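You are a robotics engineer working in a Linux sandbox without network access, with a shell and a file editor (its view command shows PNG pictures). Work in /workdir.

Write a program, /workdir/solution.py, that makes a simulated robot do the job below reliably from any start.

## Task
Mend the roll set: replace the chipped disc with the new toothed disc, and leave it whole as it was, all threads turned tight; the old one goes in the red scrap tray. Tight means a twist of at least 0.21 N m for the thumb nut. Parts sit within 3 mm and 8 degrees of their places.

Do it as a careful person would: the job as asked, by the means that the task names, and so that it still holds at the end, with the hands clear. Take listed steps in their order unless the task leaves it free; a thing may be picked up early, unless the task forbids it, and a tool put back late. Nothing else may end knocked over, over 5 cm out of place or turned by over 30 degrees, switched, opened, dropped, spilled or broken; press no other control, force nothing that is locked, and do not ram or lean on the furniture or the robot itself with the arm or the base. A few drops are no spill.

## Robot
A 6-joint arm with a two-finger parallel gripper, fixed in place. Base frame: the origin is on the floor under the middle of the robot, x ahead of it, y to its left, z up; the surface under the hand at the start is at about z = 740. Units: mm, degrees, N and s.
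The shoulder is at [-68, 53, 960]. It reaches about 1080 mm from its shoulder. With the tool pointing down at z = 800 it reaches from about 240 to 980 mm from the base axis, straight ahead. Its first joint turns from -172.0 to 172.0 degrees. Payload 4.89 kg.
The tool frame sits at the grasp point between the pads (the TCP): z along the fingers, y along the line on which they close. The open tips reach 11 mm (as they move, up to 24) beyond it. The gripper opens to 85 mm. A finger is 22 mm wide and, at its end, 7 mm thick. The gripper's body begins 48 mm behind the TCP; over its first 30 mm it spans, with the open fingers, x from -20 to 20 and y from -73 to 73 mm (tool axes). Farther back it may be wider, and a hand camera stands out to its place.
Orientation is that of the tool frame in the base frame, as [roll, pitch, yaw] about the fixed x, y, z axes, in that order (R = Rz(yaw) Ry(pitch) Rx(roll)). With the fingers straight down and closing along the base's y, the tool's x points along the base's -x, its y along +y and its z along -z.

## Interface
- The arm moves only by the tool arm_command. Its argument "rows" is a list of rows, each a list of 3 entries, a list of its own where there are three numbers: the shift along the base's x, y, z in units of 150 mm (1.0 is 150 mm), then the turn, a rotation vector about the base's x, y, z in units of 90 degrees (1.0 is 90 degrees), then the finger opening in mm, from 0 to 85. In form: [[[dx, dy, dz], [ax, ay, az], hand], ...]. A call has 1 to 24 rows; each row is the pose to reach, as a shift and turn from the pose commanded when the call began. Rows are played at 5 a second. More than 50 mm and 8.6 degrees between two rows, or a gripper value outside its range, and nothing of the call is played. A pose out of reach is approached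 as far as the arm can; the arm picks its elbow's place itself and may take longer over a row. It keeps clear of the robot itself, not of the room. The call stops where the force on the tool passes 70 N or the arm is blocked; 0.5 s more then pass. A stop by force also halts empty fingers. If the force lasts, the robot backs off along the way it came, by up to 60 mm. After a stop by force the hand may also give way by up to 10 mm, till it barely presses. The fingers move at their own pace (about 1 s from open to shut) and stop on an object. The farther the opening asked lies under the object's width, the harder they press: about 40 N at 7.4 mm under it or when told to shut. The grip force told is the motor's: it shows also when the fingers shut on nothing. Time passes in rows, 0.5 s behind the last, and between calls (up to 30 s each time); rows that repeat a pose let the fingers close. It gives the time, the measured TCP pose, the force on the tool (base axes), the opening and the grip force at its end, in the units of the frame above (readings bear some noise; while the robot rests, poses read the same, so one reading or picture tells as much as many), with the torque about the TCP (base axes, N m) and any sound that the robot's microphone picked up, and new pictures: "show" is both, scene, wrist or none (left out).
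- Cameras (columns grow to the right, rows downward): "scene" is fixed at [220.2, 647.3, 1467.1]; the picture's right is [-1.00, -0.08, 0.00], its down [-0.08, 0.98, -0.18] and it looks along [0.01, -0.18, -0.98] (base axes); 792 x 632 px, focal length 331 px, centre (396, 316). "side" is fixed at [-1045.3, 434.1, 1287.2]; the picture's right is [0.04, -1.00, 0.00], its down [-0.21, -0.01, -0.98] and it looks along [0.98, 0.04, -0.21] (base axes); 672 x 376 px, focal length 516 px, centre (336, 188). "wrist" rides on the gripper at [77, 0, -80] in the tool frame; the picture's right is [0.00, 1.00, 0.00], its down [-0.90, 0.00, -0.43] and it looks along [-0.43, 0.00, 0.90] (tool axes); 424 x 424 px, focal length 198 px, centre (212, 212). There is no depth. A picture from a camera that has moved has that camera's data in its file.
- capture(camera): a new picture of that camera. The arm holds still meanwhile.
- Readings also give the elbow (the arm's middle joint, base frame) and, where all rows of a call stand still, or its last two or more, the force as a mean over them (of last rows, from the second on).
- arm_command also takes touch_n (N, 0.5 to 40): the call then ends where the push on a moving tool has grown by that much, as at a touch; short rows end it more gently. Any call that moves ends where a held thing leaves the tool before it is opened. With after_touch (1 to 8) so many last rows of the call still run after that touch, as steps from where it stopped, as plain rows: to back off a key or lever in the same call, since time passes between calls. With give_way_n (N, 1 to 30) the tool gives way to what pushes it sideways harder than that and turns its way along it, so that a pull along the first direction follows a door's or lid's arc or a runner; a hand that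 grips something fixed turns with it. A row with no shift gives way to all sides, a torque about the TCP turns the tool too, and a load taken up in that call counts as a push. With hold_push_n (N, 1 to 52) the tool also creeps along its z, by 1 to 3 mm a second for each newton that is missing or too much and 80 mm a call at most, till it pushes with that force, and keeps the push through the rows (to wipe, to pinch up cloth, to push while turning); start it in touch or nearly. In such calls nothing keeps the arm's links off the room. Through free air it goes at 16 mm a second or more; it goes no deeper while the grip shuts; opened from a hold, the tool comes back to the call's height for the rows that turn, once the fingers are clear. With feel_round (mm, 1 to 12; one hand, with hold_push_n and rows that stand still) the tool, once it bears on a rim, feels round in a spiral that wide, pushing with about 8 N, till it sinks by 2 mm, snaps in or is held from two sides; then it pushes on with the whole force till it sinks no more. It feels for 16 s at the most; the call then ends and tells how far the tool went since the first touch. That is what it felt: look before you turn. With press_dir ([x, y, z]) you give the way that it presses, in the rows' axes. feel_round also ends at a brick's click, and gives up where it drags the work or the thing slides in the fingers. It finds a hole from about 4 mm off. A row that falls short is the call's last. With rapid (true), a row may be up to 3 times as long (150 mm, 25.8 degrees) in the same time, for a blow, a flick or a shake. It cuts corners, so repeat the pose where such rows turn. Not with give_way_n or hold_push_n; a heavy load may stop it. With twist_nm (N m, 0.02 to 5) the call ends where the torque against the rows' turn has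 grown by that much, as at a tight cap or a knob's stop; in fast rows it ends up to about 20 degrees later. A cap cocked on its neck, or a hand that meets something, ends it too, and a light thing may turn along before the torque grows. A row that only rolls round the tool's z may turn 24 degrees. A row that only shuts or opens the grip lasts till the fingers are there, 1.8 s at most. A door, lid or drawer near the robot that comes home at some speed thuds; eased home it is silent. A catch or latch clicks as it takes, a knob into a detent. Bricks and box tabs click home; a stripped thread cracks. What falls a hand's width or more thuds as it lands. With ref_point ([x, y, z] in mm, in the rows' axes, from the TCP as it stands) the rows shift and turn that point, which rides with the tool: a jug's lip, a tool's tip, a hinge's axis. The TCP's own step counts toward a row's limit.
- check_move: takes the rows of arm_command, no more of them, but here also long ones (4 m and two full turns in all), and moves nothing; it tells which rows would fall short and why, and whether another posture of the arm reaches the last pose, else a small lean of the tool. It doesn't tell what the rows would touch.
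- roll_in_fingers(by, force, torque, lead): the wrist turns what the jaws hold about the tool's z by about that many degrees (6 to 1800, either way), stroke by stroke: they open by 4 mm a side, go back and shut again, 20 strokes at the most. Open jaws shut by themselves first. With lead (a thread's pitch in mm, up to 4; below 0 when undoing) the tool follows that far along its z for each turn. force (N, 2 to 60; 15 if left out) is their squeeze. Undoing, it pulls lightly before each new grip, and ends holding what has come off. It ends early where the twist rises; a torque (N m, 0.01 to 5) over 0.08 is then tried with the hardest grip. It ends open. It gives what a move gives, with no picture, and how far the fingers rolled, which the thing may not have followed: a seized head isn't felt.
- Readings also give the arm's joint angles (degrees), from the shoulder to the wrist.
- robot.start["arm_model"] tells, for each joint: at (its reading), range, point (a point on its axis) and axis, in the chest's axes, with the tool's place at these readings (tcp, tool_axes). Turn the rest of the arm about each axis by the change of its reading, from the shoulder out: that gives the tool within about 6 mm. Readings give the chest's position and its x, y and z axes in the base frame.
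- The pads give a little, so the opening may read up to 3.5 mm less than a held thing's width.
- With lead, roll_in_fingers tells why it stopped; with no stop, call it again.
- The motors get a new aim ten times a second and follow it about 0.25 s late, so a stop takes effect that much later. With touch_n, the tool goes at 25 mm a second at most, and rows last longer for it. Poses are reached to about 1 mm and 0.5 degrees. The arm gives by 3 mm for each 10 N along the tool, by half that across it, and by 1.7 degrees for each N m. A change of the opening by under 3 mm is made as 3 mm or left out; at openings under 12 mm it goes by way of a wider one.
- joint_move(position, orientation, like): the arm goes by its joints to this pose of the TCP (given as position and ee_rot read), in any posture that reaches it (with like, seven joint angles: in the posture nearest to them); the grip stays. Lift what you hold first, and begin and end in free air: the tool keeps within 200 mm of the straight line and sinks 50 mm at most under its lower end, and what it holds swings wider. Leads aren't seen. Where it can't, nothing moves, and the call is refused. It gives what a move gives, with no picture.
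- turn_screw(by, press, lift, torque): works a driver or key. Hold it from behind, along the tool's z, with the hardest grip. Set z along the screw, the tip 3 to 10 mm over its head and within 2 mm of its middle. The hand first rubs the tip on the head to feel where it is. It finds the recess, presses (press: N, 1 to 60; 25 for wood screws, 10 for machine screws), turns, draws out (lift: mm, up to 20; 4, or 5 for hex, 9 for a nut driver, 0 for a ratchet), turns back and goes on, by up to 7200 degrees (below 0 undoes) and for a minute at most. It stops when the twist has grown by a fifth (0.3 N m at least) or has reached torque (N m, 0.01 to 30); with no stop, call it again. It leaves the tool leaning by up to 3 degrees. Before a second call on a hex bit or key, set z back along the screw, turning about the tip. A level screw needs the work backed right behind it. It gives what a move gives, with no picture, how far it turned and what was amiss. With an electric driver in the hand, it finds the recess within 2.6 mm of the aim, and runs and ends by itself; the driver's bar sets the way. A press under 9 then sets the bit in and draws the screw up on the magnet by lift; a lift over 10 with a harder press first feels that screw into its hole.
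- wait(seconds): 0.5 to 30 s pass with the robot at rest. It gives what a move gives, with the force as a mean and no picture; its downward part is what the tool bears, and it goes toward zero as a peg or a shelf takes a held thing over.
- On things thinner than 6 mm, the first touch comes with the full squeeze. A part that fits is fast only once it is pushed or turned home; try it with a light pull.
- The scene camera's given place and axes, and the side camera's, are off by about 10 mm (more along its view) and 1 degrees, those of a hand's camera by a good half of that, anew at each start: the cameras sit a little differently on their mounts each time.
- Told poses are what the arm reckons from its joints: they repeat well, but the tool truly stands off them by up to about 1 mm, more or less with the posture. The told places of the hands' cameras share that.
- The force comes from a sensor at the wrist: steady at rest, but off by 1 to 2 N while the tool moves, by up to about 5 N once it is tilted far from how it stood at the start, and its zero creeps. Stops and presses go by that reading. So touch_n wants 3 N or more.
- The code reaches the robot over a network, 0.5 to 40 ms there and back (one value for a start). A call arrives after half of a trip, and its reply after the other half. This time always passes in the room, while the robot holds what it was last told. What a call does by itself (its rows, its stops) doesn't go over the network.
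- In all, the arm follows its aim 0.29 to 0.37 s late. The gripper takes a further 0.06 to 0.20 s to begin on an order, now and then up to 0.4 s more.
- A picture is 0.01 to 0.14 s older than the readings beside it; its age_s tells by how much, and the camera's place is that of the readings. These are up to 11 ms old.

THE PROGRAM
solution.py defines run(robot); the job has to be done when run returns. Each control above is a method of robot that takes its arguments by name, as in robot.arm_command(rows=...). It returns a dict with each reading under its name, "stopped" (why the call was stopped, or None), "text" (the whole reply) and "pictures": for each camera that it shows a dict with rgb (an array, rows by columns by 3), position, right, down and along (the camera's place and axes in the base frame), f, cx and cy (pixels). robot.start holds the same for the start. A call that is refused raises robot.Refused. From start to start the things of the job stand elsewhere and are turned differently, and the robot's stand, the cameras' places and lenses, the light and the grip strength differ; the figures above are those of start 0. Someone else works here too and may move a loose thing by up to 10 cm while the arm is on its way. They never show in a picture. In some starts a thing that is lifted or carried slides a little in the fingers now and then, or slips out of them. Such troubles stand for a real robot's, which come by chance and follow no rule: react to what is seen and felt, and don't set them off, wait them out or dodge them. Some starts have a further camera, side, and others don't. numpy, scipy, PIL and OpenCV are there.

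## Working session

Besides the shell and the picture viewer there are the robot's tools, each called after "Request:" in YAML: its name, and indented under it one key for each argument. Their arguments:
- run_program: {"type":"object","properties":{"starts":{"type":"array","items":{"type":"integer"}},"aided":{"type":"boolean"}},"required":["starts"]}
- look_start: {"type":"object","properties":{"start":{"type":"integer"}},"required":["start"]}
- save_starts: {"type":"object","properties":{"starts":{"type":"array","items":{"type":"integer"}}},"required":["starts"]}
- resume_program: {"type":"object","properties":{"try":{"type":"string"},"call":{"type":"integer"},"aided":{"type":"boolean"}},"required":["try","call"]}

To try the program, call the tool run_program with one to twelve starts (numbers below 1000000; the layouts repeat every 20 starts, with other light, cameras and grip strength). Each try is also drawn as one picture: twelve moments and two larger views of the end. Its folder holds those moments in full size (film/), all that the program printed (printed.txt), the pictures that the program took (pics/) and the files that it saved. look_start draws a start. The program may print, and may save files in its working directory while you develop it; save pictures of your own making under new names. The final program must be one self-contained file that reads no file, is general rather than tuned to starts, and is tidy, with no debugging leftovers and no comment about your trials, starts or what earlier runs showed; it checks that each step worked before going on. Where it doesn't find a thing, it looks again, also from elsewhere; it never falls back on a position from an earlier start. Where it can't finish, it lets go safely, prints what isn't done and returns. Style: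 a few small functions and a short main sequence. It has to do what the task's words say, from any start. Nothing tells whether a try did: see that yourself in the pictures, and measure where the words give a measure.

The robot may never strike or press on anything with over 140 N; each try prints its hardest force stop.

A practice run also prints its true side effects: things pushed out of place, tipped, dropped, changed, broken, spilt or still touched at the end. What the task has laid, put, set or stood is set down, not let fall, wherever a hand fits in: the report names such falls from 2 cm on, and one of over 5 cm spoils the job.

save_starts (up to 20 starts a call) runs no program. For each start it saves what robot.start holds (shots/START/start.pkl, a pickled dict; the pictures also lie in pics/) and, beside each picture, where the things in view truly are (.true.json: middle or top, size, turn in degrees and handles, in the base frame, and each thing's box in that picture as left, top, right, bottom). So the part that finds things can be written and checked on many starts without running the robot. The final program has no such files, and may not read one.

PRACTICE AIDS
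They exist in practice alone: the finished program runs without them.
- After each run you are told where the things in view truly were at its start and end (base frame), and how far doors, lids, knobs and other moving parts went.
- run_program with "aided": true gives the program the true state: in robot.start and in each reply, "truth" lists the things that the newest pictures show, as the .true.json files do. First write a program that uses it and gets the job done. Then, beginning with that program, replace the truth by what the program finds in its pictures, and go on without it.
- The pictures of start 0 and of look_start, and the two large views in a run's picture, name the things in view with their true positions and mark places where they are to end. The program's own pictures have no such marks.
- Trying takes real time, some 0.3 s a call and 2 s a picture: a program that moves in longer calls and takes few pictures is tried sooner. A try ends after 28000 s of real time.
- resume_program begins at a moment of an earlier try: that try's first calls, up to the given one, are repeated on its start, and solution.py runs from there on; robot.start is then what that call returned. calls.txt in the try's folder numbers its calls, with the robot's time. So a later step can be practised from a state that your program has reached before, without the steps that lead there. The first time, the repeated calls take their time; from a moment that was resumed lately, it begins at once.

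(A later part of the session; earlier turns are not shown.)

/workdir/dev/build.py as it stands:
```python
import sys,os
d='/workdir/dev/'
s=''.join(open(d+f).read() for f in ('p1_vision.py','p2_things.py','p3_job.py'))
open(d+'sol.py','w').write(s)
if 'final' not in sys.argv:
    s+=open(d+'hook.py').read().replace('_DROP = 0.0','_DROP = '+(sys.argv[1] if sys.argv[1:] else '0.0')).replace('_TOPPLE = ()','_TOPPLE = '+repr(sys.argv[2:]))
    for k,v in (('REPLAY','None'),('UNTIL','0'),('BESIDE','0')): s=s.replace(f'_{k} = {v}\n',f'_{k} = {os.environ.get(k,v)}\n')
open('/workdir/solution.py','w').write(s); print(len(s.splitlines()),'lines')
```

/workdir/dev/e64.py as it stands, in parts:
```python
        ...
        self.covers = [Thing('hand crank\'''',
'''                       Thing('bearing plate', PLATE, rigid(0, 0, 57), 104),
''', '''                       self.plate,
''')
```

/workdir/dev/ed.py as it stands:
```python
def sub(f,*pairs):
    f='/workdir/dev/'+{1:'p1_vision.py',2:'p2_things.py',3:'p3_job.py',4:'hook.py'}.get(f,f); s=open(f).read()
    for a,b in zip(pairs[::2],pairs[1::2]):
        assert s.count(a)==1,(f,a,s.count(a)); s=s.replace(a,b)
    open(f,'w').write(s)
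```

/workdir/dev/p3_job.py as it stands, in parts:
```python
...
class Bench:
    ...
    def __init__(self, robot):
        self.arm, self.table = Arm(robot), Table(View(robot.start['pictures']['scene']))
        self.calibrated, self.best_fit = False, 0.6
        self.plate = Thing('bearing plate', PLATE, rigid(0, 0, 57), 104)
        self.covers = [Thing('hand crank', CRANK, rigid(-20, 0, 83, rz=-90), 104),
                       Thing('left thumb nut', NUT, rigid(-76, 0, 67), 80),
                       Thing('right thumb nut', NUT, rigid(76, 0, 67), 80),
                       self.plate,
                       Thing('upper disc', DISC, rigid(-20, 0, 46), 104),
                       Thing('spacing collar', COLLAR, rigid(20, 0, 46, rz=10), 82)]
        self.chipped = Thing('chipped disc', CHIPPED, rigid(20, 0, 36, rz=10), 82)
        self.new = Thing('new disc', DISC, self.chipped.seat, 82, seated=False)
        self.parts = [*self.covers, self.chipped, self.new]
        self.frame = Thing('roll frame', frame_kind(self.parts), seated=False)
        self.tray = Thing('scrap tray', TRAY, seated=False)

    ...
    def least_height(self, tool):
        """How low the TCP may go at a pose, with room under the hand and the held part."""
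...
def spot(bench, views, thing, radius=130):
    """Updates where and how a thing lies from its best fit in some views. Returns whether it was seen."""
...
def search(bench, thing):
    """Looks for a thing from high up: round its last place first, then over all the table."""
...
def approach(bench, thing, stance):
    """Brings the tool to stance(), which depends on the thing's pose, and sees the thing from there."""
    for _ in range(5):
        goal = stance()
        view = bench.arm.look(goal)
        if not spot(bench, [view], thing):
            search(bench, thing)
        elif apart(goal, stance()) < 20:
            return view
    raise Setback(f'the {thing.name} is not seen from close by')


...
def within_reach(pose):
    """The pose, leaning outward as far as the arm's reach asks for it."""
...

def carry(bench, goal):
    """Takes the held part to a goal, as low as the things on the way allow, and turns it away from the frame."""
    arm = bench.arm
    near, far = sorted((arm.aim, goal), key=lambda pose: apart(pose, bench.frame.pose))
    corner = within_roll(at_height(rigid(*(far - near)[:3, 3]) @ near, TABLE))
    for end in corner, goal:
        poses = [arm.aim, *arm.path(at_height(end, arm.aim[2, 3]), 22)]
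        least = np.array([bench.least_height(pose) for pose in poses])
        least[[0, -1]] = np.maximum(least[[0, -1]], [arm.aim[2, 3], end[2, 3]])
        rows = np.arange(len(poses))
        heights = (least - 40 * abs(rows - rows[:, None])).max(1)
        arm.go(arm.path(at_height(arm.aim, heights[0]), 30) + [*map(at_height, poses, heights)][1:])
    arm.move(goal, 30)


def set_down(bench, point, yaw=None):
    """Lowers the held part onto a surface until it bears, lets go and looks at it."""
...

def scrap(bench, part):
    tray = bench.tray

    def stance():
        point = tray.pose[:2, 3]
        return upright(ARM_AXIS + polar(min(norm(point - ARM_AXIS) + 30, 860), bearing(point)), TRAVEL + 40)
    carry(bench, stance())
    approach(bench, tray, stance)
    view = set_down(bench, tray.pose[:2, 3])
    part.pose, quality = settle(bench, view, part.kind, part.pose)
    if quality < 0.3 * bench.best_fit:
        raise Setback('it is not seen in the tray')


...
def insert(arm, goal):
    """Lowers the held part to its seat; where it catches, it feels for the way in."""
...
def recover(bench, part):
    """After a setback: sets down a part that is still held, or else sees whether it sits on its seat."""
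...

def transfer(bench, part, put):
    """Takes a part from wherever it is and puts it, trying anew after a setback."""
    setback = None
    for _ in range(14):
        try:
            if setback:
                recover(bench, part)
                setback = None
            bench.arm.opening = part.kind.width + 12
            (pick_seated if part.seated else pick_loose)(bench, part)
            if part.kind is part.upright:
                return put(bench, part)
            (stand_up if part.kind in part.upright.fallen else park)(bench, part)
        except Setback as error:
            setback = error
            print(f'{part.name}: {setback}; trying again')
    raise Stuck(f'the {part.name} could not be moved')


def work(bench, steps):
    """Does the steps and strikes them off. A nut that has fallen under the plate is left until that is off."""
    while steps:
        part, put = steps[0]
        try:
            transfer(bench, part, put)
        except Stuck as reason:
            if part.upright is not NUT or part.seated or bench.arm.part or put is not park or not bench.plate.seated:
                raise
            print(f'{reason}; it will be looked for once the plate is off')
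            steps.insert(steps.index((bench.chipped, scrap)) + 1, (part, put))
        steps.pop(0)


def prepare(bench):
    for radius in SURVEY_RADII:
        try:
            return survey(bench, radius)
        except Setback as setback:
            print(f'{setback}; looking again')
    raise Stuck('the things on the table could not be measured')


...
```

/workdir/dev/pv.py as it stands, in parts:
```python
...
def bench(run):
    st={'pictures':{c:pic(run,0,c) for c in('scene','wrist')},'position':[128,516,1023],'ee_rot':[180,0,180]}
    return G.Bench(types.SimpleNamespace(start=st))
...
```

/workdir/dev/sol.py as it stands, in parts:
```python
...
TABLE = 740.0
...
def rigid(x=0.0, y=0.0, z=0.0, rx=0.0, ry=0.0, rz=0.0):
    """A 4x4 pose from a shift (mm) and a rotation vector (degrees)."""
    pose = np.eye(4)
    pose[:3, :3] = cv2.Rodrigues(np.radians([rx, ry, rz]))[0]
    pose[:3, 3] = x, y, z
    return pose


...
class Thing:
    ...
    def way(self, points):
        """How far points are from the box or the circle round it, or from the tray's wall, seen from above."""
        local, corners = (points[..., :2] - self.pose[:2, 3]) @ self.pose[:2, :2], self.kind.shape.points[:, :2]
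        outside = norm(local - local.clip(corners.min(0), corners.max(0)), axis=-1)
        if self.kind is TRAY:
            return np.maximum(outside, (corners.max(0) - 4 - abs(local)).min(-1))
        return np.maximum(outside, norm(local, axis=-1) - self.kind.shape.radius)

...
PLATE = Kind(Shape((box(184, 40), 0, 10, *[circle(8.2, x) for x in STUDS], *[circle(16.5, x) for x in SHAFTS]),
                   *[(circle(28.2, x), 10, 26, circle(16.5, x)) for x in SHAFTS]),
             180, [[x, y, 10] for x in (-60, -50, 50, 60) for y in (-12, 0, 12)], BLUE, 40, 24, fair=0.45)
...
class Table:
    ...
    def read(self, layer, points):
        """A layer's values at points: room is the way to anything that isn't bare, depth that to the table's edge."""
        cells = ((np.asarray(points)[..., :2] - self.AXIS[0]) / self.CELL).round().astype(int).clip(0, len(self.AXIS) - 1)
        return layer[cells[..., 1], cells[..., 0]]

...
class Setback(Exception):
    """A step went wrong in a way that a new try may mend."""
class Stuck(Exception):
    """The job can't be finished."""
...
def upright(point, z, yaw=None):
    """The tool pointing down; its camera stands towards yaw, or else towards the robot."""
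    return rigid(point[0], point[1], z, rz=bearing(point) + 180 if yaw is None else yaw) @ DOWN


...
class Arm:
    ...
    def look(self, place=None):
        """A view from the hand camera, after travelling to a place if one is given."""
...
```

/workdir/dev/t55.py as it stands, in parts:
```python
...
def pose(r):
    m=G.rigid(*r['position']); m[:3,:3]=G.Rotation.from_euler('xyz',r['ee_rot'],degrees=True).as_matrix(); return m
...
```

View /workdir/v/a.jpg

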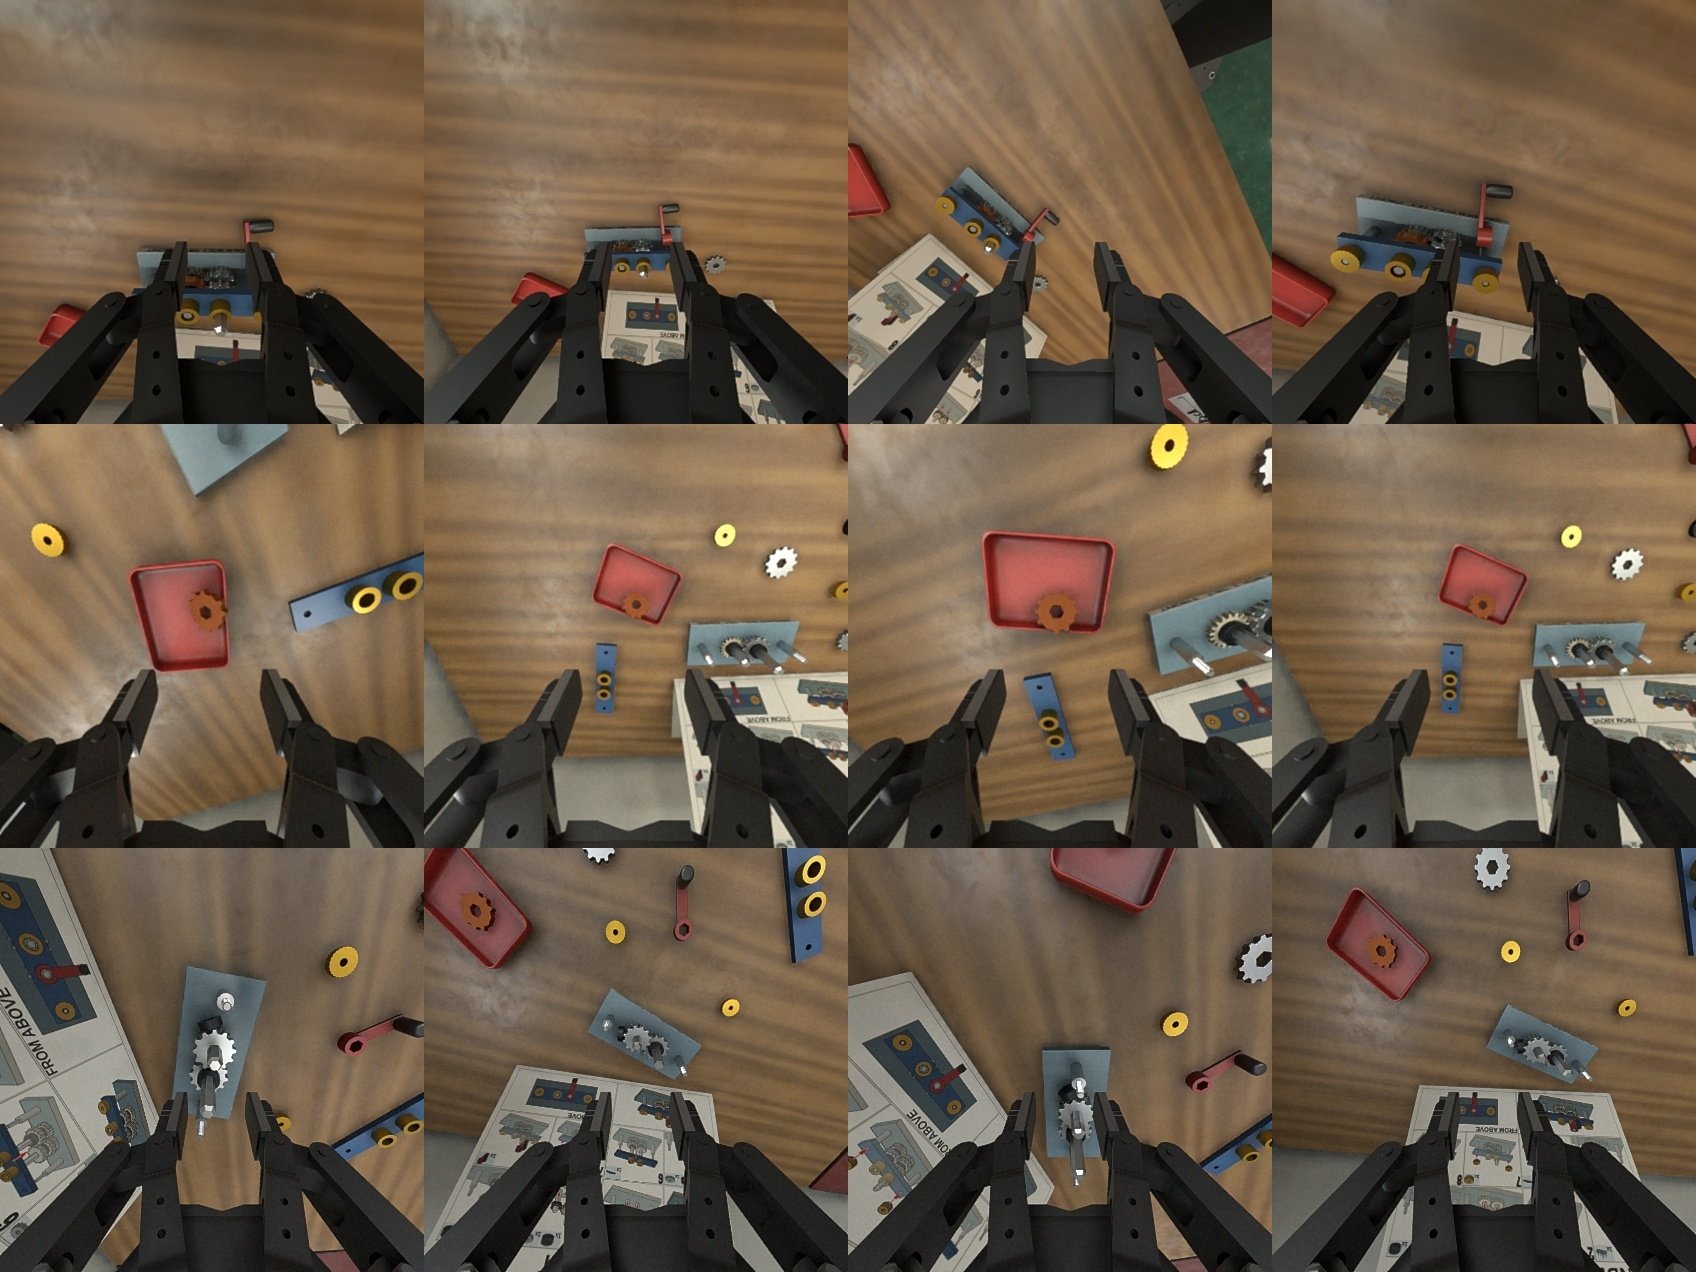

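```bash
cd /workdir/dev; cat > e66.py <<'EOF'
from ed import sub
s=open('p3_job.py').read()
def cut(a,b): return s[s.index(a):s.index(b)]
sub(3, cut('def scrap(bench, part):', "    view = set_down(bench, tray.pose[:2, 3])"), '''def scrap(bench, part):
    """Brings the held part in just over the tray's wall, sees the tray from there and sets the part down in it."""
    tray, height = bench.tray, TABLE + 38 + part.kind.height
    carry(bench, within_reach(upright(tray.pose[:2, 3], height)), height)
    if not spot(bench, [bench.arm.look()], tray):
        search(bench, tray)
''', '''def carry(bench, goal):
''', '''def carry(bench, goal, lowest=TABLE):
''', "least = np.array([bench.least_height(pose) for pose in poses])", "least = np.array([max(bench.least_height(pose), lowest) for pose in poses])",
cut('def work(bench, steps):', 'def prepare(bench):'), '''def work(bench, steps):
    """Does the steps and strikes them off. A fallen part that can't be taken is tried again later, with less in the way."""
    put_off = []
    while steps:
        part, put = steps[0]
        try:
            transfer(bench, part, put)
        except Stuck as reason:
            if put is install or part.seated or bench.arm.part or part in put_off:
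                raise
            print(f'{reason}; leaving it till later')
            put_off.append(part)
            steps.insert(len(steps) if put is scrap else steps.index((bench.new, install)), (part, put))
        steps.pop(0)


''', "        self.plate = Thing('bearing plate', PLATE, rigid(0, 0, 57), 104)\n", '',
"                       self.plate,\n", "                       Thing('bearing plate', PLATE, rigid(0, 0, 57), 104),\n",
"    raise Setback(f'the {thing.name} is not seen from close by')", "    raise (Stuck if thing in bench.parts else Setback)(f'the {thing.name} is not seen from close by')",
cut('def transfer(bench, part, put):', 'def work(bench, steps):'), '''def transfer(bench, part, put):
    """Takes a part from wherever it is and puts it, trying anew after a setback."""
    setbacks, upset = [], False
    for _ in range(14):
        try:
            if upset:
                recover(bench, part)
                upset = False
            bench.arm.opening = part.kind.width + 12
            (pick_seated if part.seated else pick_loose)(bench, part)
            if part.kind is part.upright:
                return put(bench, part)
            (stand_up if part.kind in part.upright.fallen else park)(bench, part)
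        except Setback as setback:
            print(f'{part.name}: {setback}')
            setbacks, upset = [*setbacks, str(setback)], True
            if setbacks.count(str(setback)) == 7:
                break
    raise Stuck(f'the {part.name} could not be moved')


''')
EOF
python3 e66.py; python3 build.py; sed -n '/^def scrap/,/^# ---/p' p3_job.py
```

```text
1376 lines
def scrap(bench, part):
    """Brings the held part in just over the tray's wall, sees the tray from there and sets the part down in it."""
    tray, height = bench.tray, TABLE + 38 + part.kind.height
    carry(bench, within_reach(upright(tray.pose[:2, 3], height)), height)
    if not spot(bench, [bench.arm.look()], tray):
        search(bench, tray)
    view = set_down(bench, tray.pose[:2, 3])
    part.pose, quality = settle(bench, view, part.kind, part.pose)
    if quality < 0.3 * bench.best_fit:
        raise Setback('it is not seen in the tray')


# ---------------------------------------------------------------- threads
```

```bash
cd /workdir/dev; cat >> ../solution.py <<'EOF'
_work = work
def work(bench, steps): _work(bench, steps[:7])
def inspect(bench): pass
EOF
tail -5 ../solution.py
```

```text
    return _park(bench, part)
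park.__name__ = 'park'
_work = work
def work(bench, steps): _work(bench, steps[:7])
def inspect(bench): pass
```

Request:
run_program:
  starts: [610,611,615,616]

```text
start 610: the program ran to its end; ended at 450 s after 201 calls; force stops 0; side effects: none; picture: runs/038_start610/film.png
truly, at the start (base frame, mm): roll frame middle [557.0, 503.0, 792.0], turned -43.0 degrees; drive gear middle [543.0, 517.0, 761.0], turned -43.0 degrees; drive gear middle [572.0, 490.0, 761.0], turned -33.0 degrees; toothed disc middle [543.0, 517.0, 771.0], turned -43.0 degrees; toothed disc middle [460.0, 675.0, 745.0], turned -166.0 degrees; toothed disc middle [543.0, 517.0, 791.0], turned -43.0 degrees; bearing plate middle [557.0, 503.0, 810.0], turned -43.0 degrees; hand crank middle [524.0, 496.0, 842.0], turned -42.0 degrees; thumb nut middle [501.0, 554.0, 814.0], turned -43.0 degrees; thumb nut middle [613.0, 452.0, 814.0], turned -43.0 degrees; chipped disc middle [572.0, 489.0, 781.0], turned -33.0 degrees; red scrap tray top [825.0, 458.0, 744.0], turned -77.0 degrees
truly, at the end (base frame, mm): roll frame middle [557.0, 503.0, 792.0], turned -43.0 degrees; drive gear middle [543.0, 517.0, 761.0], turned -43.0 degrees; drive gear middle [572.0, 490.0, 761.0], turned -33.0 degrees; toothed disc middle [543.0, 517.0, 771.0], turned -43.0 degrees; spacing collar middle [572.0, 490.0, 771.0], turned -33.0 degrees; spacing collar middle [543.0, 517.0, 781.0], turned -43.0 degrees; toothed disc middle [460.0, 675.0, 745.0], turned -166.0 degrees; toothed disc middle [320.0, 420.0, 745.0], turned -121.0 degrees; spacing collar middle [680.0, 371.0, 745.0], turned -149.0 degrees; bearing plate middle [681.0, 260.0, 753.0], turned -157.0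 degrees; hand crank middle [412.0, 361.0, 760.0], turned -44.0 degrees; thumb nut middle [530.0, 349.0, 747.0], turned -127.0 degrees; thumb nut middle [370.0, 520.0, 747.0], turned -92.0 degrees; chipped disc middle [826.0, 456.0, 749.0], turned -150.0 degrees; red scrap tray top [825.0, 458.0, 744.0], turned -77.0 degrees; scrap tray middle [825.0, 458.0, 752.0], turned -77.0 degrees
end t 450.1 cpu 91

start 611: the program ran to its end; ended at 457 s after 203 calls; force stops 0; side effects: none; picture: runs/038_start611/film.png
truly, at the start (base frame, mm): roll frame middle [598.0, 460.0, 792.0], turned -57.0 degrees; drive gear middle [588.0, 477.0, 761.0], turned -57.0 degrees; drive gear middle [609.0, 443.0, 761.0], turned -47.0 degrees; toothed disc middle [588.0, 477.0, 771.0], turned -57.0 degrees; spacing collar middle [609.0, 443.0, 771.0], turned -47.0 degrees; spacing collar middle [588.0, 477.0, 781.0], turned -57.0 degrees; toothed disc middle [372.0, 414.0, 745.0], turned -104.0 degrees; toothed disc middle [588.0, 477.0, 791.0], turned -57.0 degrees; spacing collar middle [609.0, 443.0, 791.0], turned -47.0 degrees; bearing plate middle [598.0, 460.0, 810.0], turned -57.0 degrees; hand crank middle [565.0, 462.0, 842.0], turned -57.0 degrees; thumb nut middle [557.0, 524.0, 814.0], turned -57.0 degrees; thumb nut middle [640.0, 396.0, 814.0], turned -57.0 degrees; chipped disc middle [609.0, 443.0, 781.0], turned -47.0 degrees; red scrap tray top [871.0, 374.0, 744.0], turned -24.0 degrees
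truly, at the end (base frame, mm): roll frame middle [598.0, 460.0, 792.0], turned -57.0 degrees; drive gear middle [588.0, 477.0, 761.0], turned -57.0 degrees; drive gear middle [609.0, 443.0, 761.0], turned -47.0 degrees; toothed disc middle [588.0, 477.0, 771.0], turned -57.0 degrees; spacing collar middle [609.0, 443.0, 771.0], turned -47.0 degrees; spacing collar middle [588.0, 477.0, 781.0], turned -57.0 degrees; toothed disc middle [372.0, 414.0, 745.0], turned -104.0 degrees; toothed disc middle [570.0, 230.0, 745.0], turned -156.0 degrees; spacing collar middle [430.0, 500.0, 745.0], turned -127.0 degrees; bearing plate middle [370.0, 600.0, 753.0], turned -117.0 degrees; hand crank middle [468.0, 286.0, 760.0], turned -55.0 degrees; thumb nut middle [479.0, 410.0, 747.0], turned -129.0 degrees; thumb nut middle [671.0, 281.0, 747.0], turned -137.0 degrees; chipped disc middle [875.0, 374.0, 749.0], turned -155.0 degrees; red scrap tray top [871.0, 374.0, 744.0], turned -24.0 degrees; scrap tray middle [871.0, 374.0, 752.0], turned -24.0 degrees
end t 457.1 cpu 91

start 615: the program ran to its end; ended at 452 s after 203 calls; force stops 0; side effects: none; picture: runs/038_start615/film.png
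truly, at the start (base frame, mm): roll frame middle [448.0, 651.0, 792.0], turned -63.0 degrees; drive gear middle [439.0, 669.0, 761.0], turned -63.0 degrees; drive gear middle [457.0, 633.0, 761.0], turned -53.0 degrees; toothed disc middle [439.0, 669.0, 771.0], turned -63.0 degrees; toothed disc middle [259.0, 801.0, 745.0], turned 178.0 degrees; toothed disc middle [439.0, 669.0, 791.0], turned -63.0 degrees; bearing plate middle [448.0, 651.0, 810.0], turned -63.0 degrees; hand crank middle [414.0, 656.0, 842.0], turned -63.0 degrees; thumb nut middle [413.0, 719.0, 814.0], turned -63.0 degrees; thumb nut middle [482.0, 583.0, 814.0], turned -63.0 degrees; chipped disc middle [457.0, 633.0, 781.0], turned -53.0 degrees; red scrap tray top [559.0, 350.0, 744.0], turned -82.0 degrees; scrap tray middle [559.0, 350.0, 752.0], turned -82.0 degrees
truly, at the end (base frame, mm): roll frame middle [448.0, 651.0, 792.0], turned -63.0 degrees; drive gear middle [439.0, 669.0, 761.0], turned -63.0 degrees; drive gear middle [457.0, 633.0, 761.0], turned -53.0 degrees; toothed disc middle [439.0, 669.0, 771.0], turned -63.0 degrees; spacing collar middle [457.0, 633.0, 771.0], turned -53.0 degrees; spacing collar middle [439.0, 669.0, 781.0], turned -63.0 degrees; toothed disc middle [259.0, 801.0, 745.0], turned 178.0 degrees; toothed disc middle [360.0, 380.0, 745.0], turned -129.0 degrees; spacing collar middle [550.0, 499.0, 745.0], turned -135.0 degrees; bearing plate middle [140.0, 580.0, 753.0], turned -98.0 degrees; hand crank middle [299.0, 507.0, 760.0], turned -25.0 degrees; thumb nut middle [400.0, 480.0, 747.0], turned -142.0 degrees; thumb nut middle [291.0, 680.0, 747.0], turned -116.0 degrees; chipped disc middle [557.0, 351.0, 749.0], turned -145.0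 degrees; red scrap tray top [559.0, 350.0, 744.0], turned -82.0 degrees; scrap tray middle [559.0, 350.0, 752.0], turned -82.0 degrees
end t 451.9 cpu 92

start 616: the program ran to its end; ended at 458 s after 203 calls; force stops 0; side effects: none; picture: runs/038_start616/film.png
truly, at the start (base frame, mm): roll frame middle [672.0, 192.0, 792.0], turned -89.0 degrees; drive gear middle [671.0, 212.0, 761.0], turned -89.0 degrees; drive gear middle [672.0, 172.0, 761.0], turned -79.0 degrees; toothed disc middle [671.0, 212.0, 771.0], turned -89.0 degrees; toothed disc middle [524.0, 231.0, 745.0], turned -179.0 degrees; toothed disc middle [671.0, 212.0, 791.0], turned -89.0 degrees; bearing plate middle [672.0, 192.0, 810.0], turned -89.0 degrees; hand crank middle [644.0, 211.0, 842.0], turned -89.0 degrees; thumb nut middle [671.0, 268.0, 814.0], turned -89.0 degrees; thumb nut middle [672.0, 116.0, 814.0], turned -89.0 degrees; chipped disc middle [672.0, 172.0, 781.0], turned -79.0 degrees; red scrap tray top [555.0, -8.0, 744.0], turned -113.0 degrees; scrap tray middle [555.0, -8.0, 752.0], turned -113.0 degrees
truly, at the end (base frame, mm): roll frame middle [672.0, 192.0, 792.0], turned -89.0 degrees; drive gear middle [671.0, 212.0, 761.0], turned -89.0 degrees; drive gear middle [672.0, 172.0, 761.0], turned -79.0 degrees; toothed disc middle [671.0, 212.0, 771.0], turned -89.0 degrees; spacing collar middle [672.0, 172.0, 771.0], turned -79.0 degrees; spacing collar middle [671.0, 212.0, 781.0], turned -89.0 degrees; toothed disc middle [524.0, 231.0, 745.0], turned -179.0 degrees; toothed disc middle [670.0, 411.0, 745.0], turned -146.0 degrees; spacing collar middle [470.0, 330.0, 745.0], turned -141.0 degrees; bearing plate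 middle [761.0, -80.0, 753.0], turned 174.0 degrees; hand crank middle [361.0, 272.0, 760.0], turned -48.0 degrees; thumb nut middle [481.0, 130.0, 747.0], turned -165.0 degrees; thumb nut middle [570.0, 350.0, 747.0], turned -133.0 degrees; chipped disc middle [553.0, -6.0, 749.0], turned 179.0 degrees; red scrap tray top [555.0, -8.0, 744.0], turned -113.0 degrees; scrap tray middle [555.0, -8.0, 752.0], turned -113.0 degrees
end t 457.7 cpu 91
```

```bash
cd /workdir/dev; for r in 610 611 615 616; do echo == $r; sed -n '/> scrap/,$p' ../runs/038_start$r/log.txt | grep -v "PIC" | cut -c14-112 | head -11; grep "= calibrate" ../runs/038_start$r/log.txt | sed 's/.*best/best/'; done
```

```text
== 610
> scrap chipped disc
 . 13  [827.1, 457.3, 801.7] [-179.8, 0.3, -32.4] F [-0.1, -0.3, -1.4] T 0.01 w 48.1 33.1 j7 -125.6
 . 17  [827.0, 457.0, 801.5] [-179.7, 4.2, -149.2] F [-0.7, -0.6, -1.9] T 0.01 w 48.1 32.8 j7 -8.8 
 . 1  [826.9, 457.1, 801.2] [-179.7, 4.2, -149.1] F [-1.1, -0.7, -1.8] T 0.0 w 48.1 33.1 j7 -8.8 
 = sightings scrap tray 1 guesses 0.46 [826.73 455.71 740.   102.83]
 = sightings scrap tray 5 guesses 0.39 [821.55 458.52 740.   103.22]
 . 2  [826.4, 455.9, 780.5] [-179.7, 4.1, -149.0] F [0.5, -0.8, -2.1] T 0.02 w 48.1 32.9 j7 -8.9 
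 . 2  [826.4, 455.9, 783.9] [-180.0, 0.1, -149.5] F [-0.4, -1.1, -1.6] T -0.01 w 48.1 33.2 j7 -8.4 
 . 1  [826.4, 455.8, 783.3] [-180.0, 0.1, -149.5] F [0.2, -0.7, -1.8] T -0.01 w 48.1 33.1 j7 -8.4 
 . 10 {'touch_n': 4} [826.5, 456.0, 767.1] [-180.0, 0.1, -149.5] F [0.4, -0.4, -0.7] T 0.02 w 48.1 
 . 1  [826.5, 456.0, 767.1] [-180.0, 0.1, -149.5] F [0.2, -0.7, -0.6] T 0.01 w 59.3 0.0 j7 -8.4 
best 0.77
== 611
> scrap chipped disc
 . 14  [873.1, 373.5, 801.5] [-179.9, -0.1, -46.9] F [-0.1, -0.2, -1.5] T 0.01 w 47.9 37.9 j7 -117.
 . 16  [872.4, 372.9, 802.1] [-179.8, 3.9, -155.3] F [0.2, -0.6, -1.0] T 0.02 w 47.9 37.9 j7 -8.8 
 . 1  [872.5, 372.7, 802.0] [-179.8, 3.9, -155.2] F [0.0, -0.5, -0.9] T 0.01 w 47.9 37.6 j7 -8.9 
 = sightings scrap tray 1 guesses 0.49 [874.   372.88 740.   156.45]
 = sightings scrap tray 4 guesses  last moved [-1.38 -0.21  0.    0.    0.    0.83] q 0.12
 . 2  [873.6, 373.6, 780.6] [-179.8, 3.9, -155.2] F [0.3, -0.6, -1.0] T 0.03 w 47.9 37.2 j7 -8.9 
 . 2  [873.6, 373.4, 784.1] [-179.8, 3.9, -155.2] F [0.3, -0.9, -1.5] T 0.01 w 47.9 38.0 j7 -8.9 
 . 1  [873.6, 373.4, 784.2] [-179.8, 3.9, -155.2] F [0.1, -0.9, -1.4] T 0.01 w 47.9 37.2 j7 -8.9 
 . 10 {'touch_n': 4} [873.8, 373.6, 769.1] [-179.8, 3.9, -155.2] F [0.4, -0.4, 0.5] T 0.01 w 47.9 3
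 . 1  [873.8, 373.6, 769.1] [-179.8, 3.9, -155.2] F [0.1, -0.9, 0.0] T 0.02 w 59.2 0.0 j7 -8.9 
best 0.76
== 615
> scrap chipped disc
 . 15  [556.8, 350.1, 800.9] [179.9, -0.1, -53.2] F [-0.5, 1.1, -0.2] T 0.0 w 48.1 30.0 j7 -104.3 
 . 13  [556.9, 350.4, 800.8] [-180.0, -0.1, -144.7] F [0.0, -0.1, -0.8] T 0.0 w 48.1 30.6 j7 -12.8 
 . 1  [556.9, 350.4, 800.7] [-180.0, -0.1, -144.7] F [-0.4, -0.1, -0.8] T -0.01 w 48.1 30.6 j7 -12.
 = sightings scrap tray 1 guesses 0.42 [556.81 351.05 740.    98.16]
 = sightings scrap tray 4 guesses 0.43 [556.8  351.05 740.    98.15]
 . 2  [556.2, 350.2, 778.8] [-180.0, -0.2, -144.7] F [0.1, 0.6, -0.4] T 0.0 w 48.1 30.5 j7 -12.9 
 . 2  [557.6, 350.5, 782.9] [-180.0, -0.1, -144.7] F [0.0, 1.0, -1.3] T -0.01 w 48.1 30.0 j7 -12.9 
 . 1  [557.4, 350.5, 782.8] [-180.0, -0.1, -144.7] F [-0.1, 0.9, -1.3] T -0.01 w 48.1 30.7 j7 -12.9
 . 10 {'touch_n': 4} [557.2, 351.2, 767.2] [-180.0, -0.1, -144.7] F [-0.4, 0.7, 0.6] T 0.0 w 48.1 2
 . 1  [557.2, 351.1, 767.2] [-180.0, -0.1, -144.6] F [-0.3, 0.2, 0.7] T 0.0 w 59.2 0.0 j7 -12.8 
best 0.76
== 616
> scrap chipped disc
 . 11  [556.2, -9.0, 801.1] [-179.9, 0.1, -79.2] F [-0.5, -0.2, -0.7] T 0.01 w 47.9 36.8 j7 -117.6 
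 . 14  [556.2, -8.8, 800.9] [-179.9, 0.1, 178.8] F [-0.4, -0.5, -1.5] T 0.02 w 47.9 36.9 j7 -15.5 
 . 1  [556.2, -8.8, 800.8] [180.0, 0.1, 178.9] F [-0.3, -0.4, -1.1] T 0.01 w 47.9 36.5 j7 -15.6 
 = sightings scrap tray 1 guesses  last moved [ 0.57 -0.13  0.    0.    0.   -0.74] q 0.29
 = sightings scrap tray 2 guesses 0.32 [552.88  -6.24 740.    65.33]
 . 2  [556.3, -8.9, 779.2] [-179.9, 0.1, 178.9] F [-0.3, -0.7, -0.9] T 0.04 w 47.9 36.8 j7 -15.6 
 . 2  [553.2, -6.0, 783.2] [-179.9, 0.1, 178.9] F [-0.6, -0.6, -1.5] T 0.0 w 47.9 36.5 j7 -15.3 
 . 1  [553.2, -6.0, 783.1] [180.0, 0.1, 178.9] F [-0.5, -0.5, -1.3] T 0.01 w 47.9 36.4 j7 -15.3 
 . 10 {'touch_n': 4} [553.2, -6.1, 766.7] [180.0, 0.1, 179.4] F [-0.8, -0.6, -0.4] T 0.02 w 47.9 37
 . 1  [553.2, -6.1, 766.7] [180.0, 0.1, 179.4] F [-0.7, -0.4, 0.2] T 0.03 w 59.1 0.0 j7 -15.8 
best 0.68
```

```bash
cd /workdir/dev && python3 build.py final && cp ../solution.py final_d.py && wc ../solution.py && python3 -m pyflakes ../solution.py; awk 'length>120' ../solution.py | wc -l; grep -n -i -E "hook|debug|trial|truth|start [0-9]|open\(|savefig|imwrite" ../solution.py
```

```text
1263 lines
 1263  7337 58041 ../solution.py
16
python3.13: No module named pyflakes
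```

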